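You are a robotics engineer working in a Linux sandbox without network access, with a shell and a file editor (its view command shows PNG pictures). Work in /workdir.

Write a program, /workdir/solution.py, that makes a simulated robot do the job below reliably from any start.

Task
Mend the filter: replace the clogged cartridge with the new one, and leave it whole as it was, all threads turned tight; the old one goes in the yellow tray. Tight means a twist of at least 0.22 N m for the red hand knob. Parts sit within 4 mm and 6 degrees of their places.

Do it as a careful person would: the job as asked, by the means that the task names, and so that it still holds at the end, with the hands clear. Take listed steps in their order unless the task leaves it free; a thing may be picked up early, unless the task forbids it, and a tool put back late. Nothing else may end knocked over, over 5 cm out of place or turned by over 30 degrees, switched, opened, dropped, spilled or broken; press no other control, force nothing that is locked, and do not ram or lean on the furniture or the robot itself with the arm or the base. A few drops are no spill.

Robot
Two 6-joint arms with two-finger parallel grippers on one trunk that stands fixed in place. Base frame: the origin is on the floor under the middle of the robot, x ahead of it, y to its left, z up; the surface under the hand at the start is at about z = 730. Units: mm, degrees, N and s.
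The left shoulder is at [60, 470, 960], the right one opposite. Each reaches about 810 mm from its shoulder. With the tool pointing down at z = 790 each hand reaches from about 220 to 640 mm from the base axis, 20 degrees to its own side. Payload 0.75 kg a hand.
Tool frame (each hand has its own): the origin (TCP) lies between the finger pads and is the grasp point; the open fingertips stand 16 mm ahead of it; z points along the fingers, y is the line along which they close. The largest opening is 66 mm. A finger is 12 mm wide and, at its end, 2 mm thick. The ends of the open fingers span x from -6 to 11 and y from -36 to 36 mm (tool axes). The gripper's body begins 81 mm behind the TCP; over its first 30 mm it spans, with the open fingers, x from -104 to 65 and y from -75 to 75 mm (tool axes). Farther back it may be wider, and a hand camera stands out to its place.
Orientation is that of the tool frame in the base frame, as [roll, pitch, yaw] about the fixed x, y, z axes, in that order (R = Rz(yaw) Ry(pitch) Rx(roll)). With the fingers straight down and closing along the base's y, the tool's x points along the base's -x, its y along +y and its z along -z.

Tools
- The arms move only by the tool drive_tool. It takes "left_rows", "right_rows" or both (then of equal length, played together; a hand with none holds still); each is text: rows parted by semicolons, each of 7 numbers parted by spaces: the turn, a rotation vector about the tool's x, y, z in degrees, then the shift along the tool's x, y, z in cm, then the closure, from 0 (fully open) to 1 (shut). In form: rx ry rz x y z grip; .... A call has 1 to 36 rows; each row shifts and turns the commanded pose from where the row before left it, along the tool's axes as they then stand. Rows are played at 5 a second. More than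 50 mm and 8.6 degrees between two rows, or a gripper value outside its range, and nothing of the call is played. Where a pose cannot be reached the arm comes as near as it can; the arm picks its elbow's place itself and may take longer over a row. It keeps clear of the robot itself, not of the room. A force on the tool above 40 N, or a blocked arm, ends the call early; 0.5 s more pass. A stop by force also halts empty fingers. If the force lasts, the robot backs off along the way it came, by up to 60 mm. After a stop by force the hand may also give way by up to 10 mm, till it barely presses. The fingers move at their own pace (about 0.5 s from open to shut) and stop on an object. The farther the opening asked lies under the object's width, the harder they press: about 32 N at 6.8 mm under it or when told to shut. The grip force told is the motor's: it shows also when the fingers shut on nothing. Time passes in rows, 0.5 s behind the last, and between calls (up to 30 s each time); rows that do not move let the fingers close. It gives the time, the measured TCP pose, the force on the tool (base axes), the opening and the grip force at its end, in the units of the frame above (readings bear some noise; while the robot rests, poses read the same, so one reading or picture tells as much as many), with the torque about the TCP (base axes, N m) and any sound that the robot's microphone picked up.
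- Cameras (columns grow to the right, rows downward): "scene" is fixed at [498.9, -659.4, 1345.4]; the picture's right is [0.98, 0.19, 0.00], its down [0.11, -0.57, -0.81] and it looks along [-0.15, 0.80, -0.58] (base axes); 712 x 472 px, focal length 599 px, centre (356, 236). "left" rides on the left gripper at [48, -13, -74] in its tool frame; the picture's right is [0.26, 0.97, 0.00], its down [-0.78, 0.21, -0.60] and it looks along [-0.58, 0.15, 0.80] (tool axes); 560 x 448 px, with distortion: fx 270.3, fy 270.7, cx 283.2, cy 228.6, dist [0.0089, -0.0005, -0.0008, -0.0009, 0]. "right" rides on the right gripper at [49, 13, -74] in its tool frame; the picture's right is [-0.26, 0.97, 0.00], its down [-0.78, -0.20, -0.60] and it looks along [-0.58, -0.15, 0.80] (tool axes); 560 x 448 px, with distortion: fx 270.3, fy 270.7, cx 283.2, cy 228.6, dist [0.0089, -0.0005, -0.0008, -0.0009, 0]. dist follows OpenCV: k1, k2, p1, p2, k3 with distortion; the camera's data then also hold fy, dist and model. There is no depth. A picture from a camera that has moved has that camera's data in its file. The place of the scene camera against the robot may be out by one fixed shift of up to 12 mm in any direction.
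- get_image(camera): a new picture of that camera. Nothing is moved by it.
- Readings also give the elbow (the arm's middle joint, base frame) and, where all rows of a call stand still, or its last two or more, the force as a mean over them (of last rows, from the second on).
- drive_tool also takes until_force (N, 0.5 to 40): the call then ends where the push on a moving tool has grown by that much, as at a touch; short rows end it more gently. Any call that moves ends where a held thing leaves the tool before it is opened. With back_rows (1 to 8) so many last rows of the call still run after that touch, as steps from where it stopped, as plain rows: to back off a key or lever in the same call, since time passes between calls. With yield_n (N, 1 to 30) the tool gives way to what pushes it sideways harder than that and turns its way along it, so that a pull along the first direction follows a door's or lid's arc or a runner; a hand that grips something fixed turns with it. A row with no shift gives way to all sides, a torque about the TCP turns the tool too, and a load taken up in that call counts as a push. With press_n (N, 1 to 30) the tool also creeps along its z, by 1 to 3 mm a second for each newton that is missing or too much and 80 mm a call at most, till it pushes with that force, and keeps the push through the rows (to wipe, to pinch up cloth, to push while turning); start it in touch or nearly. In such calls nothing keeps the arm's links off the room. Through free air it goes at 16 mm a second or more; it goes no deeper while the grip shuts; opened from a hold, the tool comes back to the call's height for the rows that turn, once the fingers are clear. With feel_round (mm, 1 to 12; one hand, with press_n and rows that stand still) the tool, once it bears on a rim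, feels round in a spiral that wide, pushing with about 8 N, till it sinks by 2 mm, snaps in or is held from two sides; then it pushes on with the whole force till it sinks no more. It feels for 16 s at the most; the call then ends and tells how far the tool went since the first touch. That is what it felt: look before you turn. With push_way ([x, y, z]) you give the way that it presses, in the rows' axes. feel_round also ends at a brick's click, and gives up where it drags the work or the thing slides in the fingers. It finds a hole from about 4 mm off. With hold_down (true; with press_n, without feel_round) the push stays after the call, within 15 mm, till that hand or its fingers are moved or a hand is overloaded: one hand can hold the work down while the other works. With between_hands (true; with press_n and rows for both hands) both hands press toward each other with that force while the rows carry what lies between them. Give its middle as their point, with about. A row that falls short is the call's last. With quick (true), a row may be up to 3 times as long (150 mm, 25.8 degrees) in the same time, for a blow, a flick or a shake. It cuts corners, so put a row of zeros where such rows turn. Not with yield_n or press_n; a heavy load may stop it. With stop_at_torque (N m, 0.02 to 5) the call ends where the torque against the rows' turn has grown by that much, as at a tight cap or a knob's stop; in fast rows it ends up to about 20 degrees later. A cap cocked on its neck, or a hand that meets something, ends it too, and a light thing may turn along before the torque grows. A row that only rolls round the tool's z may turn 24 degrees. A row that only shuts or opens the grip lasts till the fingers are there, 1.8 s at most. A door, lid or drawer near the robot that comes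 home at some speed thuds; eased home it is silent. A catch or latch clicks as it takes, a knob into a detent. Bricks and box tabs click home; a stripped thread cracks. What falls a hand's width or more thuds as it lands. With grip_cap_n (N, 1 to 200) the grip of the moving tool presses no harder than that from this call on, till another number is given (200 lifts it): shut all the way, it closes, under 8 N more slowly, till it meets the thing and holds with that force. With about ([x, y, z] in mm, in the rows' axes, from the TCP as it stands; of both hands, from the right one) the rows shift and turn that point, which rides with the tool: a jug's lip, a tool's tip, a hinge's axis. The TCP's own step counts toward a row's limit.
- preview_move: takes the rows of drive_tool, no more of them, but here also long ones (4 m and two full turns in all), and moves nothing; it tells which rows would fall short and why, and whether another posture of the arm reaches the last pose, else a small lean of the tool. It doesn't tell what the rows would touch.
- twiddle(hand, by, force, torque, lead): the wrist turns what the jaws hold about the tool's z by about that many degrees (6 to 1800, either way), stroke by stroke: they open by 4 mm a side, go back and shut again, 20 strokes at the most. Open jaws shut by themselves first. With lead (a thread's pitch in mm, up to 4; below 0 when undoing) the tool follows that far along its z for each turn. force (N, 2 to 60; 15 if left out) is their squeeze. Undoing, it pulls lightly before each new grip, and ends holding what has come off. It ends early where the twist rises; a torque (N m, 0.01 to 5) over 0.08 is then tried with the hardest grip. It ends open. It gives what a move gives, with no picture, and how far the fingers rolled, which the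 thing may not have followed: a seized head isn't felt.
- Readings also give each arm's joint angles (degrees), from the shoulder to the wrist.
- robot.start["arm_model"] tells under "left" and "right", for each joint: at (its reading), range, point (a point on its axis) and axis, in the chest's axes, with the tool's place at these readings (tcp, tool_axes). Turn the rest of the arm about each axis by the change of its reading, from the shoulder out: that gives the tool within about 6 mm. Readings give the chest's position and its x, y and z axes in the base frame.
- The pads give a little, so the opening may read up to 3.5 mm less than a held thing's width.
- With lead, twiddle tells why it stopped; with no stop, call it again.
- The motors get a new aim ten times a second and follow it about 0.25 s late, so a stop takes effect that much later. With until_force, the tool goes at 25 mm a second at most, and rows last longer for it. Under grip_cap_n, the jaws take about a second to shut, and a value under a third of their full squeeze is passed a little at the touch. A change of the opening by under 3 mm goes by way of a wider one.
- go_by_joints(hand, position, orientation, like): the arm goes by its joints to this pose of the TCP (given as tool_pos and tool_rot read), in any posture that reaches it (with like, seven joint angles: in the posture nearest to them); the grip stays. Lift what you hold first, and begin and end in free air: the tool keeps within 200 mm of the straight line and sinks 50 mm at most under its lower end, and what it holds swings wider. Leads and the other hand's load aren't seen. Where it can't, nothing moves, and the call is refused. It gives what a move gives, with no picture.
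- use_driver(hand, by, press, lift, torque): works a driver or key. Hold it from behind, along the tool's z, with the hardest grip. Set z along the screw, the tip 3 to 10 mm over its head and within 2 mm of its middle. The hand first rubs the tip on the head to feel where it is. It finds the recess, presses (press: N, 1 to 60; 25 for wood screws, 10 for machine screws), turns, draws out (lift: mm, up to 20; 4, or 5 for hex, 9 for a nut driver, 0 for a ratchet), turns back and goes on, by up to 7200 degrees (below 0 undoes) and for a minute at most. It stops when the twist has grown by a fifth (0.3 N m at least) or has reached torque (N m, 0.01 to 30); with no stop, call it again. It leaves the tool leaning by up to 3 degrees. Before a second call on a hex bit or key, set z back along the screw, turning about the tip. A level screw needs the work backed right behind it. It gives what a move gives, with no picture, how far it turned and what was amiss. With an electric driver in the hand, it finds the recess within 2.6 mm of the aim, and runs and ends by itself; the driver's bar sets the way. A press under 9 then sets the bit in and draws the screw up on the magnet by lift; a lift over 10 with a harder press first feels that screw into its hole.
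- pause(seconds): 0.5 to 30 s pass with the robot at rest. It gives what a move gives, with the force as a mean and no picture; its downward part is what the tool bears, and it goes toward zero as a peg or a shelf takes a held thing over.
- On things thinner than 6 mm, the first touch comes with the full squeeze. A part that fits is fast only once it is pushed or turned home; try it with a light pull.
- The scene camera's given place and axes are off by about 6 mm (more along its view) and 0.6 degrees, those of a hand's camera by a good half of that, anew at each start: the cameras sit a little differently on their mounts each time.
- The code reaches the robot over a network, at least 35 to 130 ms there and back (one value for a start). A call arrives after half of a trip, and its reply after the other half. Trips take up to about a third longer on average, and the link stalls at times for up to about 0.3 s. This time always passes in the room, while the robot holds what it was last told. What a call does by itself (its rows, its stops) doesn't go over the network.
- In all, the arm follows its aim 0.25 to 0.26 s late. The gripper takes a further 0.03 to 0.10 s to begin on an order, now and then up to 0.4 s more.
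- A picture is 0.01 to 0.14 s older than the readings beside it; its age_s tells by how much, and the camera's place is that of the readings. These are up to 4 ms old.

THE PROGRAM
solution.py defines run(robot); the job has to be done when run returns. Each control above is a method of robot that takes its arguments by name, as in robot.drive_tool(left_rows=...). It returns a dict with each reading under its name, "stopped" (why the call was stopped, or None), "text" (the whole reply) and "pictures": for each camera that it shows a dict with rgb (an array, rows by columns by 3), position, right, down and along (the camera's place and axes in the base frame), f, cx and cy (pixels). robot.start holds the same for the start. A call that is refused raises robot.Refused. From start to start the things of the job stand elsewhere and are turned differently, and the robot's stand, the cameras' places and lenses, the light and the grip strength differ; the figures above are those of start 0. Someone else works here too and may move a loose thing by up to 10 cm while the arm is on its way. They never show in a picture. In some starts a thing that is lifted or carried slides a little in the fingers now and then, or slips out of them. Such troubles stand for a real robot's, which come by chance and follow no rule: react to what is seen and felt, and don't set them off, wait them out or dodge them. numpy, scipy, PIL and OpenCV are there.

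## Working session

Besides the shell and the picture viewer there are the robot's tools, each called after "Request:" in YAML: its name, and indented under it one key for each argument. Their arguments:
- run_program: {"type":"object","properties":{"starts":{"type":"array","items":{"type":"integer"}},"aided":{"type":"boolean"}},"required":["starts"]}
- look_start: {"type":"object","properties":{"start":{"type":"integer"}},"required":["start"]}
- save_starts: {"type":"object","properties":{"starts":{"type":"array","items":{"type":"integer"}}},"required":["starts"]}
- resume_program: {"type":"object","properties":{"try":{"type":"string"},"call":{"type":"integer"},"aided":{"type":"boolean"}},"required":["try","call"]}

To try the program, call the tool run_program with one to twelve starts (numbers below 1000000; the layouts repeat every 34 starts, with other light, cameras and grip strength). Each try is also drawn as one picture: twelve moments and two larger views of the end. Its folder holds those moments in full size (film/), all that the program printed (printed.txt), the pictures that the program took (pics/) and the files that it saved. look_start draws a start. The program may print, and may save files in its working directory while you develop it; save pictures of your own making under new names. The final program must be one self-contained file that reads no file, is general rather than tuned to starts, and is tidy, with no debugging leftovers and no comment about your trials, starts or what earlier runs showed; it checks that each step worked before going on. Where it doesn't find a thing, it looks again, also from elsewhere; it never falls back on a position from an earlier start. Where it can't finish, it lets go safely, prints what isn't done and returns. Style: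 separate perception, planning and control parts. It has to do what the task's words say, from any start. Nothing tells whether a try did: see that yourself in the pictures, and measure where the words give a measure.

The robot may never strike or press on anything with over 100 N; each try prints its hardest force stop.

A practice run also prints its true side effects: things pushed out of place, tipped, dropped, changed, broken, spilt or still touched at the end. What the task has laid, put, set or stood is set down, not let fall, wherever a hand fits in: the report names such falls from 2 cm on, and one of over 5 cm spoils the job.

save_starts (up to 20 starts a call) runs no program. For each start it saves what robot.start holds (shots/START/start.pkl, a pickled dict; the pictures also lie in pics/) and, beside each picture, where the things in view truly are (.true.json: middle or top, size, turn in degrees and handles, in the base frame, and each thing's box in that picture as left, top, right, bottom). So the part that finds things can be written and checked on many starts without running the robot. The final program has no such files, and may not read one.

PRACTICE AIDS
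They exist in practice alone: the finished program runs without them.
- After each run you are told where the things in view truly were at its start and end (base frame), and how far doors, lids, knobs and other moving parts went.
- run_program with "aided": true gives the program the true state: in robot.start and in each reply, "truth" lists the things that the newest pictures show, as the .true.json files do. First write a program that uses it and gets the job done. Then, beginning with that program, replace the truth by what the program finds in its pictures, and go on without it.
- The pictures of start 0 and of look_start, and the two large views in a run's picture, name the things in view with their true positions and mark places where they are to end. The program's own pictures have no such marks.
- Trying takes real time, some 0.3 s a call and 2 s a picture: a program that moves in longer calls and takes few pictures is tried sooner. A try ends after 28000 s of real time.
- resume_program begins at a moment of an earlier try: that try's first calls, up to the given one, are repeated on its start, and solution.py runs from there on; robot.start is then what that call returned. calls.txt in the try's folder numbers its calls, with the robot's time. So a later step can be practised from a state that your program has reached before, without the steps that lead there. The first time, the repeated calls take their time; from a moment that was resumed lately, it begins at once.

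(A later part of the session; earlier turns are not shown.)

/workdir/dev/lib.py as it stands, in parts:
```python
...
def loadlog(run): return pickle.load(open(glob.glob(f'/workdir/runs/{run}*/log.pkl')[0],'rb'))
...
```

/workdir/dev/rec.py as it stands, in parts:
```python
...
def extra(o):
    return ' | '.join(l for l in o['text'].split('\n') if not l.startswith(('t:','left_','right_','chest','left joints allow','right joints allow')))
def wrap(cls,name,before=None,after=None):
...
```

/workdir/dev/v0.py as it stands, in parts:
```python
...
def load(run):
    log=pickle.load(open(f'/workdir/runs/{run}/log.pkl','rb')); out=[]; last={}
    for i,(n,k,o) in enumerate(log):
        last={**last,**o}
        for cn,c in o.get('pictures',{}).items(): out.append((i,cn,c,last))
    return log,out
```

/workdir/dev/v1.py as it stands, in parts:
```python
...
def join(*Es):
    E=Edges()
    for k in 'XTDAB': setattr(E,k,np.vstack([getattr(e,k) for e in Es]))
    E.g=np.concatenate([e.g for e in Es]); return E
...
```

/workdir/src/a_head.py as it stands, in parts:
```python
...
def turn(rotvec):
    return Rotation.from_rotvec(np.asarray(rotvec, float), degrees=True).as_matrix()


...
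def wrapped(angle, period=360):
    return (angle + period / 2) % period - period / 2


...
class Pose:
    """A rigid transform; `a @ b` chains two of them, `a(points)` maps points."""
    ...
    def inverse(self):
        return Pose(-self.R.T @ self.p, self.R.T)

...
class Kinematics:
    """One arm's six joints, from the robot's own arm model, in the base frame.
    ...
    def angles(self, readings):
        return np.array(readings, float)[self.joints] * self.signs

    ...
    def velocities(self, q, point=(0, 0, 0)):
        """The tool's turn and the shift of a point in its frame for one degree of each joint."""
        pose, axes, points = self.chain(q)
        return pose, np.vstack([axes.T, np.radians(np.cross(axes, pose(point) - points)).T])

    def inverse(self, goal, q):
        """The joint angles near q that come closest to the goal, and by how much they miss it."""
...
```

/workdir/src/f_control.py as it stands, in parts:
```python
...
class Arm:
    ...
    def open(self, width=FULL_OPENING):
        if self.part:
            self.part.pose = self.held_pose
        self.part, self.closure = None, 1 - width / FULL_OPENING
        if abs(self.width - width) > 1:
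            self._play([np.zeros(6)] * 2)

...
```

```bash
cd /workdir && for s in 0 2 27 4 7 21; do echo "--- $s"; awk '/== unscrew/{f=1} /== lift_off/{if(f) exit} f' runs/014_start$s/trace.txt | grep -A1 -E "comes_free|find knob" | grep -vE "^--|comes_free" | awk '/find knob/{printf "\n%s z=%s T=%s |", $1, $(NF-7), $(NF-2)} / r4 /{printf " %s", $0}' | cut -c1-170 | tail -9; done
```

```text
--- 0
66 z=892.7] T=892 | 67 r t123.8 r4 p[ -1.3  -0.7 903.1] q[  41.9   43.8   52.4    1.2   82.6 -159.2] F[-0.5 -1.  -1.1] Tz0.01 w51.8 tilt[0.1 0.3]   70 r t130.4 r4 p[ -1.5
74 z=892.6] T=892 | 75 r t137.7 r4 p[ -1.1  -1.7 900.4] q[  41.8   44.2   52.1    1.    82.9 -159.4] F[-5.5 -4.8 -2.2] Tz-0.01 w52.0 tilt[-0.1 -0.2]   78 r t144.2 r4 p[ -
82 z=892.9] T=892 | 85 r t156.5 r4 p[ -1.5  -1.8 904.1] q[ 41.9  43.7  52.3   0.9  83.  164.5] F[ 5.5  5.4 -2. ] Tz0.02 w37.0 held[ -0.5  -1.4 882. ][-0.2  0.1]  
89 z=892.7] T=892 | 90 r t163.7 r4 p[ -0.2  -0.4 903.2] q[  41.9   43.6   52.7    1.1   82.  -159.5] F[5.4 4.5 1. ] Tz0.01 w52.0 tilt[0.6 0.5]   93 r t170.3 r4 p[ -0.    
97 z=892.6] T=892 | 98 r t177.7 r4 p[ -2.1  -1.6 899.8] q[  41.9   43.9   52.8    1.1   82.4 -157.5] F[-5.4 -4.5 -1.8] Tz0.01 w52.0 tilt[-0. -0.]   101 r t184.2 r4 p[ -1.
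106 z=892.2] T=892 |
108 z=] T=892 |
110 z=892.5] T=892 | 111 r t196.0 r4 p[ -0.8  -1.4 898.1] q[ 41.8  44.4  52.1   1.   82.8 128.1] F[-2.1 -2.7 -1.8] Tz-0.03 w65.8 tilt[-0.  -0.2]  
115 z=892.8] T=892 | 116 r t203.5 r4 p[ -0.3  -0.8 899.6] q[  41.8   44.3   52.1    1.1   82.5 -159.9] F[4.7 4.9 1.2] Tz-0.00 w51.8 tilt[0.1 0.1]   119 r t210.0 r4 p[ -1.
--- 2
77 z=892.8] T=892 | 78 l t139.8 r4 p[  0.8  -1.5 901.8] q[  48.1   46.9   46.9    2.1   87.9 -161.1] F[-3.1  4.4 -2. ] Tz0.02 w51.8 tilt[ 0.3 -0.3]   84 l t150.5 r4 p[ -0
88 z=892.8] T=892 | 91 l t162.8 r4 p[ -0.3  -0.  902.8] q[ 48.   46.8  46.9   2.4  88.4 164.9] F[ 3.5 -3.9  0. ] Tz0.02 w36.9 held[ -0.5   0.3 880.9][0.1 0.3]  
95 z=892.9] T=892 | 96 l t169.9 r4 p[  0.1  -0.7 901.8] q[  48.    46.8   47.1    2.5   88.  -159.5] F[ 0.7 -2.  -0.5] Tz0.03 w51.9 tilt[-0.1 -0.3]   99 l t176.4 r4 p[  0
103 z=892.9] T=892 | 104 l t183.6 r4 p[ -0.7   1.9 900.8] q[  47.9   46.7   47.4    2.3   88.3 -159.3] F[-6.2  6.5 -3.2] Tz-0.01 w51.9 tilt[-0.3  0.2]   108 l t192.0 r4 p
112 z=] T=892 | 113 l t199.2 r4 p[ -0.1  -0.1 899.6] q[  48.1   47.1   46.9    2.2   88.2 -159.5] F[ 1.8 -1.6  0. ] Tz-0.02 w51.9 tilt[-0.1  0.1]   116 l t205.8 r4 p[ -0.
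121 z=892.5] T=892 |
123 z=892.2] T=892 |
125 z=892.2] T=892 |
129 z=892.2] T=892 | 130 l t224.1 r4 p[  0.3  -0.3 902. ] q[  48.1   46.8   46.9    2.    88.3 -157.3] F[-5.7  5.7 -2.4] Tz-0.01 w51.9 tilt[0.1 0.2]   133 l t230.7 r4 p[ 
--- 27
37 z=886.6] T=886 |
42 z=887.4] T=887 | 43 l t82.8 r4 p[ -0.2  -2.3 898.7] q[  49.3   44.6   51.3    1.2   82.8 -161.2] F[ 6.1 -6.6  2.2] Tz0.04 w51.8 tilt[ 0.4 -0.5]  
49 z=888.4] T=888 |
54 z=889.6] T=889 | 57 l t111.8 r4 p[ -0.7  -0.2 897.8] q[ 49.2  44.6  51.4   1.   83.3 164.9] F[ -1.3   1.1 -11.1] Tz-0.01 w36.8 held[ -0.5  -0.6 878.9][-0.  -0.2]  
61 z=890.6] T=890 | 64 l t124.6 r4 p[ -0.7  -0.6 900.4] q[ 49.2  44.6  51.    1.1  83.7 164.6] F[ 3.4 -3.2 -7. ] Tz0.03 w36.8 held[ -0.7  -0.6 879.6][ 0. -0.]  
68 z=891.6] T=892 | 71 l t137.4 r4 p[ -0.6  -1.3 904.2] q[ 49.2  44.2  51.    1.2  83.5 164.6] F[ 4.4 -4.6 -2.4] Tz0.01 w37.0 held[ -0.5  -1.4 881.9][-0.2  0.3]  
75 z=892.5] T=892 | 76 l t144.9 r4 p[ -0.7  -2.1 901.8] q[  49.4   44.6   50.6    1.    83.7 -160.6] F[ 4.1 -5.2  2.1] Tz-0.01 w52.0 tilt[ 0.2 -0.2]   79 l t151.6 r4 p[ -
83 z=892.4] T=892 | 84 l t159.2 r4 p[ -1.1  -1.  900.3] q[  49.3   45.1   50.     1.2   84.6 -161.4] F[-1.4  0.4 -0.3] Tz-0.02 w51.8 tilt[-0.3  0.2]   87 l t165.9 r4 p[ -
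91 z=892.6] T=892 | 92 l t173.5 r4 p[ -0.7  -1.4 897.2] q[  49.3   44.7   51.4    1.    83.  -159.4] F[ 2.5 -4.4  0.4] Tz-0.01 w51.8 tilt[ 0.2 -0.2]   96 l t181.6 r4 p[ -
--- 4

38 z=] T=886 |
43 z=887.4] T=887 |
48 z=888.2] T=888 |
53 z=889.5] T=889 | 56 r t125.5 r4 p[ -0.4  -0.3 898.5] q[ 49.   45.7  49.8   0.1  85.5 164.4] F[ 4.9  4.8 -7.6] Tz0.07 w36.8 held[ -0.6  -0.4 878.5][ 0.1 -0.1]  
60 z=890.8] T=890 | 63 r t138.8 r4 p[ -0.6  -0.6 899.1] q[ 49.   45.5  50.1   0.   85.3 164.6] F[ 7.3  8.3 -8.4] Tz0.02 w36.8 held[ -0.5  -0.4 879.4][ 0.  -0.2]  
67 z=891.8] T=892 | 68 r t146.0 r4 p[ -0.7  -1.  901.7] q[  49.    46.2   48.2    0.    87.4 -160. ] F[-5.6 -7.  -2.7] Tz0.02 w51.8 tilt[ 0.1 -0.1]   71 r t152.5 r4 p[ -0
--- 7

51 z=884.8] T=885 | 52 l t96.8 r4 p[  0.1  -0.5 890.9] q[  48.8   45.2   51.9    1.2   82.5 -166. ] F[ 3.5 -4.3  0.7] Tz-0.02 w51.8 tilt[ 0.6 -0.3]  
57 z=885.7] T=886 | 58 l t108.2 r4 p[ -1.8  -0.1 895.2] q[  48.8   45.    51.4    1.4   83.6 -160.5] F[ 0.3  1.1 -1.1] Tz-0.01 w51.8 tilt[ 0.1 -0.1]  
63 z=] T=887 |
68 z=888.2] T=888 |
73 z=889.1] T=889 | 76 l t145.7 r4 p[ -1.    0.4 898.1] q[ 48.8  44.8  51.3   1.3  83.8 164.9] F[ 8.6 -9.1 -6. ] Tz0.05 w36.7 held[ -0.7   0.1 878.3][-0.3 -0.1]  
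80 z=890.3] T=891 | 83 l t158.3 r4 p[ -0.8  -0.1 900.8] q[ 48.8  44.6  51.1   1.1  83.9 164.9] F[ 4.3 -5.1 -2.8] Tz0.07 w36.7 held[ -0.6  -0.1 879.2][-0.5 -0.2]  
87 z=891.6] T=892 | 88 l t165.8 r4 p[  0.3   0.1 898.9] q[  48.7   45.6   49.6    1.3   85.2 -160. ] F[ 1.1 -0.5  0.5] Tz0.00 w51.8 tilt[0.  0.1]   91 l t172.3 r4 p[ -0.5
--- 21

11 z=884.7] T=885 |
16 z=885.9] T=886 |
21 z=] T=887 |
26 z=] T=888 |
31 z=889.3] T=889 | 34 l t69.5 r4 p[ -1.4   0.  898.5] q[ 42.9  44.4  52.2  -1.8  82.5 164.6] F[ 6.6 -6.8 -8.6] Tz0.01 w37.1 held[ -1.2  -0.3 878.4][-0.1  0.3]  
38 z=890.1] T=890 | 39 l t77.1 r4 p[ -1.2   0.8 899.2] q[  43.    44.7   51.5   -2.3   83.4 -160.4] F[-3.7  3.6 -2. ] Tz0.01 w52.0 tilt[0.3 0. ]   42 l t83.7 r4 p[ -1.6  
46 z=891.3] T=892 | 47 l t91.0 r4 p[ -1.   -0.3 897.9] q[  43.    45.3   50.6   -2.1   83.9 -159.2] F[ 7.3 -6.   2.1] Tz-0.03 w52.0 tilt[-0.1  0. ]   50 l t97.7 r4 p[ -1.
```

```bash
cd /workdir && cat dev/lib.py | head -40; cat > dev/sag.py <<'EOF'
import sys,pickle,glob
exec(''.join(open(f).read() for f in sorted(glob.glob('/workdir/src/*.py'))))
np.set_printoptions(precision=3,suppress=True,linewidth=200)
def data(run,side):
    log,_=pickle.load(open(f'/workdir/runs/{run}/log.pkl','rb'))
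    st=log[0][2]; K=Kinematics(st,side)
    def rd(o): return Pose(o[side+'_tool_pos'],Rotation.from_euler('xyz',o[side+'_tool_rot'],degrees=True).as_matrix())
    cmd=rd(st); out=[]
    for i,(n,k,o) in enumerate(log[1:],1):
        if n!='drive_tool' or side+'_rows' not in k: continue
        for row in k[side+'_rows'].split(';'):
            v=np.array(row.split(),float); cmd=cmd@Pose(v[3:6]*10,turn(v[:3]))
        q,_=K.inverse(rd(o),K.angles(o[side+'_joint angles']))
        if o['stopped'] or 'out of reach' in o['text']: cmd=rd(o); continue
        a,_=K.inverse(cmd,q)
        pose,J=K.velocities(q)
        W=np.r_[o[side+'_torque'],o[side+'_force']]
        tau=J[:3].T@W[:3]+np.degrees(J[3:]).T@W[3:]/1000
        g=np.degrees(J[5])/1000
        out.append((i,wrapped(a-q),tau,g,q,o[side+'_width']))
    return out
if __name__=='__main__':
  for s in (0,2,4,7,8,9,21,27):
    for side in ('left','right'):
        d=data(f'014_start{s}',side)
        if len(d)<60: continue
        E=np.array([x[1] for x in d]); T=np.array([x[2] for x in d]); G=np.array([x[3] for x in d])
        print(s,side,len(d))
        for j in range(6):
            A=np.column_stack([T[:,j],G[:,j],np.ones(len(d))]); w=np.ones(len(d))
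            for _ in range(10):
                c=np.linalg.lstsq(A*w[:,None],E[:,j]*w,rcond=1e-3)[0]; r=E[:,j]-A@c; w=1/np.sqrt(1+(r/(2*np.median(abs(r))+1e-3))**2)
            print('   j',j,'coef',c,'mad %.3f'%np.median(abs(r)),'p90 %.3f'%np.percentile(abs(r),90),'sd e %.2f'%E[:,j].std(),'tau p90 %.2f'%np.percentile(abs(T[:,j]),90))
EOF
python3 dev/sag.py
```

```text
import glob,pickle,sys
for _f in sorted(glob.glob('/workdir/src/*.py')): exec(open(_f).read())
np.set_printoptions(precision=2, suppress=True, linewidth=220)
def loadlog(run): return pickle.load(open(glob.glob(f'/workdir/runs/{run}*/log.pkl')[0],'rb'))
def rpose(o,h): return Pose(o[h+'_tool_pos'],Rotation.from_euler('xyz',o[h+'_tool_rot'],degrees=True).as_matrix())
def show(ims,cols=2,out='/tmp/m.png'):
    h=max(i.shape[0] for i in ims); w=max(i.shape[1] for i in ims)
    W=np.zeros((h*((len(ims)+cols-1)//cols),w*cols,3),np.uint8)
    for k,i in enumerate(ims): W[(k//cols)*h:(k//cols)*h+i.shape[0],(k%cols)*w:(k%cols)*w+i.shape[1]]=i
    cv2.imwrite(out,W[...,::-1])
def draw(pic,pix=(),S=2,box=None,text='',cols=((255,0,255),(0,255,255),(255,255,0),(0,255,0))):
    x0,y0,x1,y1=box or (0,0,*pic.size.astype(int))
    im=cv2.resize(pic.rgb.astype(np.uint8)[y0:y1,x0:x1],None,fx=S,fy=S,interpolation=cv2.INTER_CUBIC)
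    for u,col in zip(pix,cols):
        for p in np.reshape(u,(-1,2))-[x0,y0]:
            if abs(p).max()<3000: cv2.circle(im,(int((p[0]+.5)*S*16-8),int((p[1]+.5)*S*16-8)),12,col,-1,cv2.LINE_AA,4)
    cv2.putText(im,text,(3,12),0,.45,(255,0,255))
    return im
def joints_trace(log,h,lo=0,hi=999):
    st=log[0][2]; K=Kinematics(st,h); c=rpose(st,h); qp=K.rest; up=K.rest; out=[]
    for i,(n,k,o) in enumerate(log):
        if n!='drive_tool' or h+'_rows' not in k: continue
        for r in k[h+'_rows'].split(';'):
            r=np.array(r.split(),float); c=c@Pose(r[3:6]*10,turn(r[:3]))
        q,_=K.inverse(rpose(o,h),np.array(o[h+'_joint angles'])[K.joints]); u,_=K.inverse(c,q)
        pose,ax,pt=K._chain(q); tau=np.cross(ax,pose.p-pt)@np.array(o[h+'_force'])/1000+ax@np.array(o[h+'_torque'])
        if lo<=i<=hi: out.append((i,u-up,q-qp,u-q,tau,q))
        qp,up=q,u
    return out
0 right 216
   j 0 coef [ 0.007  0.    -0.   ] mad 0.030 p90 0.111 sd e 0.16 tau p90 0.57
   j 1 coef [-0.15   4.625  1.661] mad 0.282 p90 0.992 sd e 0.66 tau p90 2.20
   j 2 coef [ 0.011 -2.549 -0.454] mad 0.259 p90 0.561 sd e 0.39 tau p90 2.37
   j 3 coef [-0.098 -2.854  0.168] mad 0.090 p90 0.283 sd e 0.19 tau p90 0.22
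   j 4 coef [-0.087  1.408 -0.214] mad 0.164 p90 0.432 sd e 0.28 tau p90 1.59
   j 5 coef [-6.983 -0.     0.091] mad 0.139 p90 0.495 sd e 0.53 tau p90 0.05
2 left 254
   j 0 coef [-0.052  0.    -0.05 ] mad 0.049 p90 0.167 sd e 0.11 tau p90 0.48
   j 1 coef [-0.068  2.838  0.884] mad 0.190 p90 1.265 sd e 0.66 tau p90 2.38
   j 2 coef [-0.065  3.702  1.124] mad 0.298 p90 0.804 sd e 0.51 tau p90 2.48
   j 3 coef [-0.208 -3.97   0.361] mad 0.082 p90 0.239 sd e 0.21 tau p90 0.22
   j 4 coef [-0.048 -2.085 -0.062] mad 0.253 p90 0.562 sd e 0.37 tau p90 1.59
   j 5 coef [-1.793  0.    -0.047] mad 0.154 p90 0.376 sd e 0.34 tau p90 0.05
4 right 166
   j 0 coef [-0.06   0.    -0.006] mad 0.054 p90 0.144 sd e 0.16 tau p90 0.48
   j 1 coef [-0.17   3.69   0.993] mad 0.236 p90 1.086 sd e 0.76 tau p90 2.30
   j 2 coef [ 0.003 -1.149 -0.004] mad 0.229 p90 0.459 sd e 0.32 tau p90 2.32
   j 3 coef [ 0.012 -1.629 -0.048] mad 0.107 p90 0.406 sd e 0.23 tau p90 0.22
   j 4 coef [-0.083 -0.909 -0.11 ] mad 0.175 p90 0.428 sd e 0.27 tau p90 1.46
   j 5 coef [-7.423  0.     0.047] mad 0.206 p90 0.506 sd e 0.56 tau p90 0.06
7 left 140
   j 0 coef [-0.031  0.    -0.068] mad 0.036 p90 0.142 sd e 0.09 tau p90 0.51
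   j 1 coef [-0.091  5.483  2.054] mad 0.201 p90 1.223 sd e 0.76 tau p90 2.21
   j 2 coef [-0.012 -1.357  0.042] mad 0.235 p90 0.543 sd e 0.37 tau p90 2.01
   j 3 coef [-0.054  8.088  0.264] mad 0.095 p90 0.304 sd e 0.26 tau p90 0.21
   j 4 coef [-0.085 -3.838 -0.331] mad 0.143 p90 0.404 sd e 0.24 tau p90 1.43
   j 5 coef [-5.815  0.    -0.177] mad 0.148 p90 0.558 sd e 0.50 tau p90 0.07
8 left 88
   j 0 coef [ 0.011  0.    -0.01 ] mad 0.045 p90 1.771 sd e 0.69 tau p90 0.47
   j 1 coef [-0.027  1.669 -0.057] mad 0.143 p90 0.902 sd e 0.56 tau p90 1.80
   j 2 coef [ 0.117 -6.394 -1.217] mad 0.344 p90 0.937 sd e 0.57 tau p90 2.44
   j 3 coef [-0.292 -0.     0.128] mad 0.089 p90 0.671 sd e 0.30 tau p90 0.23
   j 4 coef [-0.097 19.794 -0.349] mad 0.202 p90 0.457 sd e 0.33 tau p90 1.96
   j 5 coef [-3.426 -0.     0.12 ] mad 0.192 p90 3.085 sd e 1.29 tau p90 0.05
9 right 85
   j 0 coef [-0.111  0.     0.293] mad 0.306 p90 0.596 sd e 0.45 tau p90 0.49
   j 1 coef [0.046 6.533 3.055] mad 0.258 p90 0.699 sd e 0.91 tau p90 3.97
   j 2 coef [  -0.032 -132.953  -40.976] mad 0.432 p90 1.124 sd e 1.06 tau p90 3.55
   j 3 coef [  -0.331 -241.16     3.177] mad 0.190 p90 0.450 sd e 0.44 tau p90 0.26
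   j 4 coef [ -0.047 116.039   1.218] mad 0.445 p90 1.129 sd e 0.91 tau p90 2.36
   j 5 coef [-3.388 -0.     0.11 ] mad 0.220 p90 0.484 sd e 0.30 tau p90 0.05
21 left 155
   j 0 coef [-0.009  0.     0.008] mad 0.047 p90 0.182 sd e 0.11 tau p90 0.50
   j 1 coef [-0.206  5.321  2.592] mad 0.716 p90 1.232 sd e 1.00 tau p90 2.49
   j 2 coef [-0.104 -1.705 -0.613] mad 0.449 p90 0.837 sd e 0.57 tau p90 2.28
   j 3 coef [-0.261 -2.385  0.068] mad 0.231 p90 0.446 sd e 0.32 tau p90 0.23
   j 4 coef [0.01  4.614 0.061] mad 0.297 p90 0.588 sd e 0.39 tau p90 1.55
   j 5 coef [-6.425 -0.    -0.109] mad 0.199 p90 0.480 sd e 0.48 tau p90 0.06
27 left 165
   j 0 coef [-0.088  0.    -0.046] mad 0.083 p90 0.150 sd e 0.11 tau p90 0.53
   j 1 coef [-0.108  3.573  1.024] mad 0.183 p90 1.209 sd e 0.73 tau p90 2.49
   j 2 coef [-0.021  0.885  0.791] mad 0.255 p90 0.576 sd e 0.38 tau p90 2.59
   j 3 coef [-0.02  -4.524  0.145] mad 0.069 p90 0.225 sd e 0.23 tau p90 0.19
   j 4 coef [-0.066  2.049 -0.394] mad 0.175 p90 0.436 sd e 0.30 tau p90 1.61
   j 5 coef [-4.24  -0.     0.314] mad 0.183 p90 0.525 sd e 0.51 tau p90 0.06
```

```bash
cd /workdir && python3 - <<'EOF'
exec(open('dev/lib.py').read())
import collections
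seen=collections.Counter()
import re
for f in sorted(glob.glob('runs/*/log.pkl')):
    try: L=pickle.load(open(f,'rb'))
    except Exception as e: continue
    log=L[0] if isinstance(L,tuple) else L
    for e in log[1:]:
        try: n,k,o=e
        except: continue
        for l in o.get('text','').split('\n'):
            if not l.startswith(('t:','left_','right_','chest','left joints allow','right joints allow')):
                seen[(n,re.sub(r'-?\d+\.?\d*','#',l)[:260])]+=1
for k,v in seen.most_common(45): print(v,k)
log,_=loadlog('014_start9'); print(log[59][2]['text'])
EOF
```

```text
707 ('get_image', 'taken')
88 ('drive_tool', 'stops so far: #, the hardest at # N')
12 ('twiddle', 'fingers rolled: #')
12 ('twiddle', 'strokes: #')
11 ('drive_tool', 'stopped in row # (left hand): the force on the tool passed its limit at # N (the readings are from after the stop); the commanded pose is now the measured one')
6 ('drive_tool', 'left hand out of reach, approached as far as the arm can: row # (row #: joint # at its end (# is at the shoulder); short by # mm and # degrees)')
6 ('drive_tool', 'stopped in row # (left hand): the torque grew by the amount asked; the commanded pose is now the measured one')
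5 ('drive_tool', 'stopped in row # (right hand): the held thing left the tool; the commanded pose is now the measured one')
4 ('drive_tool', 'heard: thud')
3 ('drive_tool', 'stopped in row # (left hand): the held thing left the tool; the commanded pose is now the measured one')
2 ('drive_tool', 'stopped in row # (right hand): the torque grew by the amount asked; the commanded pose is now the measured one')
1 ('preview_move', 'left hand would fall short: row # (row #: the arm is stretched; short by # mm and # degrees; no clear posture reaches the last pose from here)')
1 ('drive_tool', 'the left tool went since the first touch: [#, #, #]')
1 ('drive_tool', 'stopped in row # (left hand): it sank and bears again, or is held from two sides; the commanded pose is now the measured one')
t: 112.0
left_tool_pos: [303.4, 431.8, 1038.7]
left_tool_rot: [175.9, 1.3, -141.6]
left_force: [0.5, 1.5, 0.3]
left_torque: [0.01, 0.03, 0.02]
left_width: 66.0
left_grip_force: 0.0
left_joint angles: [11.8, -19.6, 0.0, 114.3, -3.6, 87.7, 50.5]
left_elbow: [16.1, 479.0, 1262.8]
right_tool_pos: [397.6, 9.3, 909.6]
right_tool_rot: [174.0, -1.8, -172.0]
right_force: [-16.7, -9.5, -2.4]
right_torque: [0.17, 0.02, -0.03]
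right_width: 0.0
right_grip_force: 23.5
right_joint angles: [53.0, 53.3, 0.0, 33.5, 5.5, 90.2, 45.2]
right_elbow: [226.1, -250.1, 1092.0]
right joints allow a turn about the tool's z of: [130.0, -220.0]
chest position: [-0.3, 0.0, 960.0]
chest axes: [[1.0, 0.0, 0.0002], [0.0, 1.0, 0.0], [-0.0002, 0.0, 1.0]]
stopped in row 7 (right hand): the held thing left the tool; the commanded pose is now the measured one
```

```bash
cd /workdir && for s in 0 21 7; do echo "--- $s"; awk '/== run_down/{f=1} f' runs/014_start$s/trace.txt | awk '/== regrip/{n++} {a[NR]=$0} END{for(i=1;i<=NR;i++) if(a[i]~/== tighten/){k=i}; for(i=k-4;i<=NR;i++) print a[i]}' | cut -c1-190 | sed 's/q\[.* \([-0-9.]*\) *\] F/q6 \1 F/'; done
```

```text
--- 0
271 r t489.7 r4 p[  0.5   0.5 894.8] q6  F[ 0.5 -0.7 -0.3] Tz-0.01 w52.0 tilt[0.1 0. ]  
272 r t491.1 r4 p[ -2.2   0.  894. ] q6  F[6.  6.1 0.6] Tz0.00 w52.0 tilt[-0.6 -0.1]  
273 r t492.4 r3 p[ -2.   -0.3 893.9] q6  F[-3.9 -2.6 -0.2] Tz0.02 w36.8 tilt[-0.6 -0.2]  
275 r t505.3 r67 p[ -0.7  -0.7 893.3] q6 -68.9 F[ 1.7  1.5 -0.9] Tz0.16 w36.8 held[ -2.   -0.1 872.7][ 0.8 -0.4] {'stop_at_torque': 0.1} stopped in row 12 (righ
275 == tighten right 0.015628844642242005
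276 r t506.3 r2 p[ -0.7  -0.7 893.3] q6 -68.9 F[2.1 1.6 1.5] Tz-0.21 w36.8 held[ -2.   -0.1 872.7][ 0.8 -0.4]  
277 r t507.3 r2 p[ -0.6  -0.7 893.3] q6 -70.7 F[2.4 2.3 2.4] Tz-0.25 w36.8 held[ -1.9  -0.  872.7][ 0.8 -0.4]  
278 r t508.3 r2 p[ -0.7  -0.7 893.3] q6 -72.6 F[-1.8 -3.2  0.1] Tz-0.25 w36.8 held[ -2.    0.  872.7][ 0.8 -0.5]  
279 r t509.2 r2 p[ -0.6  -0.7 893.3] q6 -74.5 F[2.8 1.6 2.8] Tz-0.27 w36.8 held[ -1.8   0.1 872.7][ 0.8 -0.4]  
280 r t510.2 r2 p[ -0.8  -0.8 893.3] q6 -76.2 F[-7.6 -6.9  0.2] Tz-0.33 w36.8 held[ -2.    0.  872.7][ 0.8 -0.5]  
281 r t511.2 r2 p[ -0.7  -0.7 893.3] q6 -78.4 F[4.1 1.2 3.3] Tz-0.35 w36.8 held[ -1.9   0.1 872.7][ 0.8 -0.4]  
282 r t512.0 r1 p[ -0.8  -0.9 893.2] q6 -78.3 F[10.7  8.2  4.8] Tz0.22 w36.8 held[ -1.9   0.1 872.6][ 0.5 -0.8]  
283 r t513.2 r2 p[ -1.   -1.  893.2] q6 -77.6 F[ 3.3  3.8 -0.1] Tz0.01 w65.8 tilt[0.1 0.4]  
284 r t515.2 r7 p[ -3.3  -2.  934.1] q6 -77.2 F[-1.  -0.8 -1.4] Tz0.01 w65.8 tilt[0.3 0.9]  
285   look r 1 b160/160 pl13/15 dq[ 0.6  0.  -0.  -1.3  0.8  2. ] err[-0.2 -0.   0.   1.9 -0.2 -1.1] pot[-0.2 -0.2] y-0.1 T(0 0 813 y-90 t0) 
285   find knob True [ -0.8   0.  883.9] tilt0 y39 T(0 0 885 y-51 t0)
285 == clear_hands
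285 == park right
286 r t519.3 r17 p[-165.7 -324.4 1030.7] q6 -75.5 F[-0.8  0.5 -2.8] Tz-0.00 w65.8 tilt[0.8 1.2]  
286 == park left
--- 21
227   look l 1 b121/135 pl8/10 dq[-0.6 -0.5  0.7  2.2  0.  -2.3] err[ 0.1 -0.1  0.1  3.1  3.3 -1.7] pot[-0.3 -0.1] y0.1 T(1 0 813 y-90 t0) 
227   find knob True [ -0.7   0.2 885.8] tilt0 y-65 T(1 0 886 y-155 t0)
228 l t431.5 r3 p[ -0.5   0.1 895.9] q6 159.4 F[-2.   2.7 -0.2] Tz-0.02 w37.1 tilt[0.1 0.1]  
230 l t442.7 r66 p[ -0.4   1.  895.1] q6 -68.9 F[ 0.4 -0.4  1.4] Tz0.16 w37.1 held[ -0.3   1.  873. ][-0.2 -0.3] {'stop_at_torque': 0.1} stopped in row 11 (left
230 == tighten left 0.00949178835705895
231 l t443.7 r2 p[ -0.3   1.  895.1] q6 -68.9 F[ 4.7 -3.9  5.9] Tz-0.17 w37.1 held[ -0.2   1.  873. ][-0.2 -0.3]  
232 l t444.7 r2 p[ -0.4   1.1 895.2] q6 -70.8 F[-0.8 -0.5 -0.7] Tz-0.22 w37.1 held[ -0.4   1.1 873.1][-0.1 -0.3]  
233 l t445.8 r2 p[ -0.4   1.  895.2] q6 -72.8 F[-1.6  1.8  0.4] Tz-0.30 w37.1 held[ -0.3   1.  873.1][-0.2 -0.2]  
234 l t446.8 r2 p[ -0.3   1.  895.1] q6 -74.6 F[-2.   0.6 -0.1] Tz-0.30 w37.1 held[ -0.3   1.  873. ][-0.2 -0.3]  
235 l t447.8 r2 p[ -0.3   1.  895.2] q6 -76.2 F[-2.5  2.2  0.7] Tz-0.36 w37.1 held[ -0.3   1.  873.1][-0.2 -0.3]  
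236 l t448.6 r1 p[ -0.3   0.9 895.2] q6 -76.3 F[-10.9  10.2   0.5] Tz0.09 w37.1 held[ -0.3   1.  873.1][-0.1 -0.4]  
237 l t449.9 r2 p[  0.3  -0.6 898.2] q6 -75.9 F[-6.7  6.8 -1.5] Tz0.04 w66.0 tilt[ 0.1 -0. ]  
238 l t451.9 r7 p[  1.6  -1.8 934.2] q6 -75.6 F[ 5.4 -5.4  1.9] Tz-0.01 w66.0 tilt[ 0.2 -0.1]  
239   look l 1 b185/187 pl17/23 dq[-0.6 -0.5  0.7  2.2  0.  -2.3] err[ 0.  -0.3  0.1  2.5  2.3 -2.2] pot[-0.  -0.3] y0.0 T(1 -1 813 y-90 t0) 
239   find knob True [ -0.5  -0.3 884.5] tilt0 y60 T(1 -1 885 y-30 t0)
239 == clear_hands
239 == park left
240 l t456.1 r17 p[-179.   318.1 1033.3] q6 -75.4 F[0.1 0.3 1. ] Tz0.01 w66.0 tilt[ 0.6 -1. ]  
240 == park right
--- 7
208   look l 1 b121/135 pl23/27 dq[ 0.6  0.  -0.  -1.4 -0.4 -0.4] err[-0.2 -0.1 -0.1 -2.6  3.2 -0.6] pot[-0.2  0.5] y0.1 T(0 0 813 y-90 t0) 
208   find knob True [ -0.8   0.8 885.6] tilt0 y146 T(0 0 886 y57 t0)
209 l t397.9 r3 p[ -0.8   0.8 893. ] q6 160.5 F[ 2.4 -1.  -0.7] Tz0.00 w36.7 tilt[-0.1  0.1]  
211 l t411.7 r67 p[ -0.9   1.2 892.6] q6 -61.7 F[-1.4  2.7  0.4] Tz0.17 w36.7 held[ -0.9   1.4 873.2][ 0.1 -0.5] {'stop_at_torque': 0.1} stopped in row 10 (left
211 == tighten left 0.02111836519425452
212 l t412.6 r2 p[ -0.9   1.2 892.6] q6 -61.8 F[-3.6  2.9 -0.6] Tz-0.18 w36.7 held[ -0.9   1.4 873.2][ 0.1 -0.5]  
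213 l t413.6 r2 p[ -0.8   1.2 892.6] q6 -63.5 F[ 2.4 -2.5  1.4] Tz-0.27 w36.7 held[ -0.8   1.4 873.2][ 0.1 -0.4]  
214 l t414.5 r2 p[ -0.8   1.1 892.6] q6 -65.3 F[-4.4  6.2 -0.3] Tz-0.27 w36.7 held[ -0.8   1.3 873.2][ 0.1 -0.5]  
215 l t415.5 r2 p[ -0.8   1.1 892.6] q6 -67.2 F[-4.9  5.3 -0.1] Tz-0.31 w36.7 held[ -0.8   1.3 873.2][ 0.1 -0.4]  
216 l t416.4 r2 p[ -0.8   1.2 892.6] q6 -69.4 F[-5.4  4.5 -0.8] Tz-0.39 w36.7 held[ -0.8   1.4 873.2][ 0.1 -0.5]  
217 l t417.2 r1 p[ -0.8   1.2 892.5] q6 -69.4 F[ 8.1 -9.3  3.6] Tz0.19 w36.7 held[ -0.8   1.3 873.1][ 0.  -0.2]  
218 l t418.3 r2 p[ -1.    1.4 892.4] q6 -68.6 F[ 5.3 -6.3  0.4] Tz-0.01 w65.8 tilt[-0.1  0. ]  
219 l t420.3 r7 p[ -1.3   1.8 930.7] q6 -68.3 F[-0.1  0.4 -1.4] Tz0.01 w65.8 tilt[-0.  -0.2]  
220   look l 1 b184/187 pl25/34 dq[ 0.6  0.   0.  -1.4 -0.5 -0.3] err[-0.1 -0.  -0.  -3.1  2.  -1.6] pot[-0.3  0.3] y0.1 T(0 0 813 y-90 t0) 
220   find knob True [ -0.9   0.5 884.6] tilt0 y-82 T(0 0 885 y-172 t0)
220 == clear_hands
220 == park left
221 l t424.4 r17 p[-129.5  367.4 1033. ] q6 -68.7 F[0.3 0.1 0. ] Tz0.02 w65.8 tilt[ 1.3 -1.4]  
221 == park right
```

```bash
cd /workdir && awk '$1>=108 && $1<=160' runs/014_start21/trace.txt | cut -c1-225 | grep -v "== park"
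```

```text
108 r t208.9 r8 p[ -29.7 -197.2  837.9] q[ 40.5  46.9  60.3  11.4  77.2 -72.3] F[-2.2 -1.3 -2. ] Tz-0.00 w52.4 held[ -29.5 -198.2  765.9][0.5 0.4]  
108 == stand_aside right 
108 == hover right [ -90. -120.  742.]
109 r t211.2 r8 p[ -87.7 -121.6  853.4] q[  50.4   45.3   60.1   11.9   72.5 -101.7] F[-1.1 -1.5 -2.3] Tz-0.03 w52.4 held[ -87.2 -122.9  781.4][0.1 0.5]  
110   look r 1 b91/91 pl24/35 dq[ 0.1  0.  -0.   0.3  0.6  4.5] err[-0.   0.1  0.1  4.3 -2.3 -0.4] pot[-0.3  0.5] y0.5 T(0 0 813 y-90 t0) hold[-1.8 -0.4 -0.5] lean16.6,0.9 mid[ -85.4 -125.5  822.7] T(-87 -123 825 y-46 t1)
110 == set_down right [ -90. -120.  742.]
111 r t213.8 r9 p[ -92.8 -116.3  813.9] q[ 49.6  46.9  65.8  17.8  63.6 -96.8] F[3.  4.4 6.9] Tz-0.00 w52.4 held[ -91.7 -117.6  740.3][-0.1 -0.3]  
112 r t215.0 r2 p[ -92.3 -117.9  812.4] q[ 49.5  47.   65.9  17.5  63.6 -96.7] F[1.7 2.2 2.2] Tz0.05 w66.0 tilt[-9.6 13.1]  
113 r t217.2 r8 p[ -92.  -121.4  859.7] q[ 49.3  42.6  64.7  16.5  68.9 -98.8] F[-3.5 -5.3 -2.1] Tz0.01 w66.0 tilt[-9.4 13. ]  
114   look r 1 b113/121 pl17/26 dq[ 0.1  0.1 -0.1  0.3  0.6  4.6] err[-0.   0.1  0.1  4.1 -1.9 -0.5] pot[-0.1  0.5] y0.1 T(0 0 813 y-90 t0) 
114   find new cartridge True [ -93.1 -114.3  783.2] tilt0 y-23 T(-92 -114 784 y-45 t0)
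114 == pick left new cartridge 
115 r t221.8 r19 p[-174.2 -518.9 1031.6] q[ 12.  -23.2 118.5   0.6  83.3 -98.1] F[0.2 0.6 1.3] Tz0.00 w66.0 tilt[0.6 0.9]  
116 l t226.4 r20 p[ -94.3 -114.   848.7] q[ 55.9  45.8  59.9   3.9  64.2 152.1] F[-2.2  3.8 -0.6] Tz-0.01 w66.0 tilt[  1.3 -10.9]  
117   look l 1 b103/139 pl29/30 dq[-0.4 -0.4  1.   1.9 -0.4 -2.3] err[ 0.1  0.  -0.1  4.1  2.6 -0.4] pot[0.1 0.2] y-0.1 T(0 0 813 y-90 t0) 
117   find new cartridge True [ -93.7 -114.2  783. ] tilt0 y-23 T(-92 -114 784 y-45 t0)
118 l t229.0 r9 p[ -94.9 -115.3  807.2] q[ 55.9  48.8  62.5   4.7  58.  151.2] F[ 0.2 -1.9  0.3] Tz-0.02 w66.0 tilt[  1.3 -11.7]  
119   look l 1 b69/112 pl25/29 dq[-0.5 -0.4  0.9  2.  -0.4 -2.3] err[ 0.2  0.1 -0.   4.3  2.5 -0.7] pot[0.4 0.2] y-0.3 T(0 0 813 y-90 t0) 
119   find new cartridge True [ -93.4 -114.5  783.6] tilt0 y-23 T(-92 -114 784 y-45 t0)
120 l t230.6 r4 p[ -95.1 -113.5  805.7] q[ 55.8  48.7  62.9   4.7  58.1 151.1] F[ 1.6 -1.8  0. ] Tz-0.06 w66.0 tilt[  1.1 -11.4]  
121 l t232.0 r4 p[ -94.1 -113.3  806.5] q[ 55.8  48.7  62.9   4.7  58.  151. ] F[ 2.8 -5.9 -0.8] Tz-0.04 w66.0 tilt[  1.2 -11.5]  
122 l t233.7 r4 p[ -93.7 -113.8  809.8] q[ 55.8  48.3  63.1   4.6  57.9 151.1] F[-0.1 -1.2 -1.9] Tz0.02 w66.0 tilt[  1.5 -11.7]  
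123 l t235.1 r3 p[ -94.1 -113.6  810.1] q[ 55.7  48.3  62.9   4.8  58.2 150.9] F[ 2.3 -2.5 -0.2] Tz-0.00 w52.0 tilt[  1.2 -11.7]  
123 == lift_off left
124 l t237.3 r8 p[ -94.9 -112.4  836.2] q[ 55.7  46.2  61.5   4.6  62.2 151.1] F[ 3.7 -5.3 -0.7] Tz0.01 w52.0 held[ -95.3 -112.9  767.2][ 0.4 -0.3]  
124 == bring_over_stud left
125 l t241.2 r16 p[ -1.1   1.  969.3] q[ 40.7  33.6  58.5   4.4  77.4 151.1] F[-3.8  3.8 -3.5] Tz-0.00 w52.0 held[ -0.8  -0.2 900.2][0.1 0.2]  
126   look l 1 b128/146 pl17/17 dq[-0.5 -0.4  0.8  2.  -0.3 -2.3] err[ 0.   0.2 -0.1  3.3  2.6  0.1] pot[0.1 0.2] y-0.4 T(0 0 813 y-90 t0) hold[0.7 0.  0.1] lean11.7,0.8 mid[ -1.2   0.8 944.1] T(0 0 944 y-33 t0)
126 == thread_on left  1.2
127 l t243.4 r7 p[ -0.9   0.4 957.4] q[ 40.6  33.9  60.4   5.   74.9 150.7] F[-2.4  1.9 -2.2] Tz-0.03 w52.0 held[ -0.2  -1.  888.7][-0.4  0.6]  
128   look l 1 b126/144 pl15/15 dq[-0.5 -0.4  0.8  2.  -0.3 -2.4] err[ 0.1  0.2 -0.1  3.2  2.6  0.1] pot[-0.3  0.3] y-0.5 T(0 0 813 y-90 t0) hold[0.6 0.1 0.1] lean11.7,1.1 mid[ -0.5  -0.4 931.2] T(0 -1 932 y-32 t1)
129 l t245.4 r6 p[ -0.7   1.2 945.6] q[ 40.5  35.3  60.1   4.9  75.3 150.6] F[-8.   6.2 -2.8] Tz0.01 w52.0 held[ -1.    1.1 876.9][ 0.4 -0.5]  
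130 l t249.2 r16 p[ -0.3   0.1 830.6] q[ 40.6  41.8  71.3   5.9  57.3 148.1] F[-0.7  2.6  9.3] Tz0.01 w52.0 held[ -0.1  -0.3 761.9][-0.1 -0.2]  
131 l t251.3 r2 p[  0.2  -0.4 830.6] q[ 40.6  41.8  71.3   5.9  57.  148. ] F[ 2.4 -2.4  1.3] Tz0.00 w66.0 tilt[  3.1 -11.3]  
132 l t253.5 r8 p[ -0.    0.2 876.9] q[ 40.5  38.3  68.4   5.5  63.5 149. ] F[-3.7  2.9 -1.2] Tz-0.00 w66.0 tilt[  3.  -11.2]  
133   look l 1 b95/139 pl9/9 dq[-0.5 -0.4  0.8  2.  -0.2 -2.4] err[ 0.   0.2 -0.1  3.4  2.1  0. ] pot[-0.3  0.3] y-0.5 T(0 0 813 y-90 t0) 
133   find new cartridge True [ -0.1  -1.  803.9] tilt0 y-15 T(1 -1 804 y-32 t0)
133 == fit hood
133 == fetch hood left
133 == pick left hood 
134 l t256.3 r10 p[-74.7 115.  853.6] q[ 36.   16.6 110.6   5.3  40.6 154.1] F[ 2.3 -0.9 -0.1] Tz-0.07 w66.0 tilt[  6.9 -10.8]  
135   look l 1 b96/120 pl13/19 dq[-0.5 -0.4  0.9  2.  -0.3 -2.3] err[-0.1  0.3  0.1  4.3  3.3 -1.2] pot[-0.2  0.1] y-0.2 T(0 0 813 y-90 t0) 
135   find hood True [-78.7 119.5 779.8] tilt0 y11 T(-78 118 780 y-76 t0)
136 l t258.7 r8 p[-80.3 119.3 818.9] q[ 36.2  20.2 113.    5.9  35.6 153.2] F[-1.9  0.5 -0.6] Tz0.04 w66.0 tilt[  6.1 -10.3]  
137   look l 1 b90/106 pl6/9 dq[-0.5 -0.4  0.8  2.  -0.2 -2.4] err[-0.1  0.1  0.1  4.2  1.9 -0.8] pot[-0.2  0.1] y-0.2 T(0 0 813 y-90 t0) 
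137   find hood True [-78.8 118.2 780.2] tilt0 y11 T(-78 118 780 y-76 t0)
138 l t260.3 r3 p[-79.6 118.7 819.7] q[ 36.2  20.2 113.    5.5  35.7 153.5] F[-0.2  1.9 -0.4] Tz-0.02 w38.1 tilt[  6.3 -10. ]  
138 == lift_off left
139 l t262.5 r8 p[-81.1 120.  848.4] q[ 36.2  16.3 112.    4.7  40.6 154.8] F[-0.4  0.8 -2.7] Tz0.01 w38.1 held[-80.6 119.5 770.5][ 0.  -0.2]  
139 == bring_over_stud left
140 l t264.7 r16 p[-78.8 120.1 968.4] q[ 35.9   6.4 100.1   3.1  63.  157. ] F[ 4.9 -3.9  0.2] Tz0.03 w0.0 tilt[ 5.6 -9.7]  stopped in row 8 (left hand): the held thing left the tool; the commanded pose is now the measured on
140 !!! fit the hood: the hood slipped out of the fingers
140 == recover
140 == come_clear
141 l t265.5 r1 p[-78.6 121.2 970.8] q[ 35.8   5.9 100.4   3.   62.8 157. ] F[ 5.6 -4.2  0.8] Tz-0.03 w0.0 tilt[ 6.1 -9.8]  
142 l t266.9 r2 p[-78.3 121.7 970.9] q[ 35.7   5.9 100.4   2.9  62.8 157. ] F[ 2.8 -3.1 -0.8] Tz-0.03 w65.6 tilt[ 6.1 -9.8]  
143 l t269.0 r7 p[ -79.8  124.8 1021.5] q[ 35.6   2.4  95.1   2.4  70.  157.7] F[ 3.3 -2.4  2.1] Tz0.01 w65.6 tilt[  7.5 -10.4]  
144   look l 1 b165/187 pl38/45 dq[-0.6 -0.4  0.7  2.  -0.1 -2.4] err[-0.  -0.1 -0.1  1.7  1.6 -1. ] pot[-0.2 -0.2] y-0.0 T(0 0 813 y-90 t0) 
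144   find_pot True [ -0.3  -0.3 742. ] y-0.1 T(0 0 813 y-90 t0)
144   find hood True [-82.6 106.7 780.8] tilt0 y-0 T(-80 104 786 y-69 t7)
144 == fit hood
144 == fetch hood left
144 == pick left hood 
145 l t272.0 r10 p[-80.1 108.3 853.7] q[ 37.1  16.9 109.9   4.9  41.6 154.4] F[ 0.7 -0.3  0.3] Tz-0.02 w65.6 tilt[  6.6 -10.5]  
146   look l 1 b106/119 pl19/20 dq[-0.6 -0.5  0.7  2.1 -0.1 -2.4] err[-0.  -0.1  0.1  3.7  1.9 -0.6] pot[-0.  -1.1] y0.1 T(0 0 813 y-90 t0) 
146   find hood False [-82.6 106.7 780.8] tilt0 y-0 T(-80 104 786 y-69 t7)
146 == search hood
147 l t276.6 r18 p[-142.   120.7 1020.8] q[44.2  2.  94.9 -2.3 82.9 70.8] F[ 2.4 -1.2  1.3] Tz0.05 w65.6 tilt[0.4 0.1]  
148   look l 1 b135/187 pl42/51 dq[-0.6 -0.5  0.8  2.1 -0.1 -2.4] err[ 0.2 -0.2 -0.1  3.1  2.2 -1.4] pot[-0.1 -0.5] y-0.1 T(0 0 813 y-90 t0) 
148   find hood True [-81.4 107.9 781.1] tilt0 y-0 T(-80 104 786 y-69 t7)
148 == pick left hood 
149 l t279.9 r12 p[-80.9 108.6 846.6] q[ 33.7  21.9 103.4  13.4  53.   96.6] F[ 0.1  0.4 -1.3] Tz-0.03 w65.6 tilt[ -4.4 -11.4]  
150   look l 1 b61/112 pl21/37 dq[-0.6 -0.5  0.8  2.1 -0.1 -2.4] err[ 0.2  0.  -0.   3.9  1.4 -1.2] pot[ 0.2 -0.8] y0.1 T(0 0 813 y-90 t0) 
150   find hood False [-81.4 107.9 781.1] tilt0 y-0 T(-80 104 786 y-69 t7)
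150 == search hood
151 l t283.4 r12 p[-142.3  121.  1022. ] q[44.   1.8 94.8 -2.1 83.1 70.8] F[-0.2  0.8 -1.1] Tz0.02 w65.6 tilt[0.1 0.1]  
152   look l 1 b137/187 pl42/51 dq[-0.6 -0.5  0.8  2.1 -0.1 -2.3] err[ 0.2 -0.2 -0.1  3.8  2.  -1.4] pot[-0.1 -0.4] y-0.1 T(0 0 813 y-90 t0) 
152   find hood True [-81.1 107.8 780.8] tilt0 y-0 T(-80 104 786 y-69 t7)
152 == pick left hood 
153 l t286.8 r12 p[-78.8 106.3 850.5] q[ 33.9  21.7 102.9  13.   53.1  96.8] F[ 3.2 -1.7 -1.2] Tz0.01 w65.6 tilt[ -3.9 -11.3]  
154   look l 1 b61/114 pl21/38 dq[-0.6 -0.5  0.8  2.1 -0.  -2.3] err[-0.  -0.1 -0.   4.4  1.2 -1.3] pot[ 0.1 -0.6] y-0.1 T(0 0 813 y-90 t0) 
154   find hood False [-81.1 107.8 780.8] tilt0 y-0 T(-80 104 786 y-69 t7)
154 == search hood
155 l t290.5 r12 p[-141.5  121.2 1019.7] q[44.   1.8 95.2 -2.2 82.6 70.6] F[-0.9  0.2  0.3] Tz0.01 w65.6 tilt[ 0.3 -0. ]  
156   look l 1 b136/187 pl42/51 dq[-0.6 -0.5  0.8  2.1 -0.  -2.3] err[ 0.2 -0.2 -0.1  3.7  1.8 -1.8] pot[-0.1 -0.3] y-0.2 T(0 0 813 y-90 t0) 
156   find hood True [-81.3 107.8 781.1] tilt0 y-0 T(-80 104 786 y-69 t7)
156 == pick left hood 
157 l t293.7 r12 p[-81.2 108.4 849.9] q[ 33.7  21.4 103.5  13.3  53.2  96.4] F[-3.6  1.8 -1. ] Tz0.00 w65.6 tilt[ -4.3 -11.4]  
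158   look l 1 b61/113 pl20/38 dq[-0.6 -0.6  0.8  2.1 -0.  -2.3] err[ 0.2 -0.1 -0.   4.1  1.3 -1.8] pot[-0.  -0.8] y0.0 T(0 0 813 y-90 t0) 
158   find hood False [-81.3 107.8 781.1] tilt0 y-0 T(-80 104 786 y-69 t7)
158 == search hood
159 l t297.2 r12 p[-140.9  120.3 1018.5] q[43.9  2.2 94.9 -2.1 82.7 70.7] F[ 3.6 -4.1  2.9] Tz-0.05 w65.6 tilt[0.1 0.2]  
160   look l 1 b136/187 pl41/51 dq[-0.6 -0.6  0.8  2.1 -0.  -2.3] err[ 0.2 -0.2 -0.2  3.9  1.5 -1.6] pot[-0.1 -0.5] y-0.2 T(0 0 813 y-90 t0) 
160   find hood True [-81.4 107.8 781.5] tilt0 y-0 T(-80 104 786 y-69 t7)
160 == pick left hood 
```

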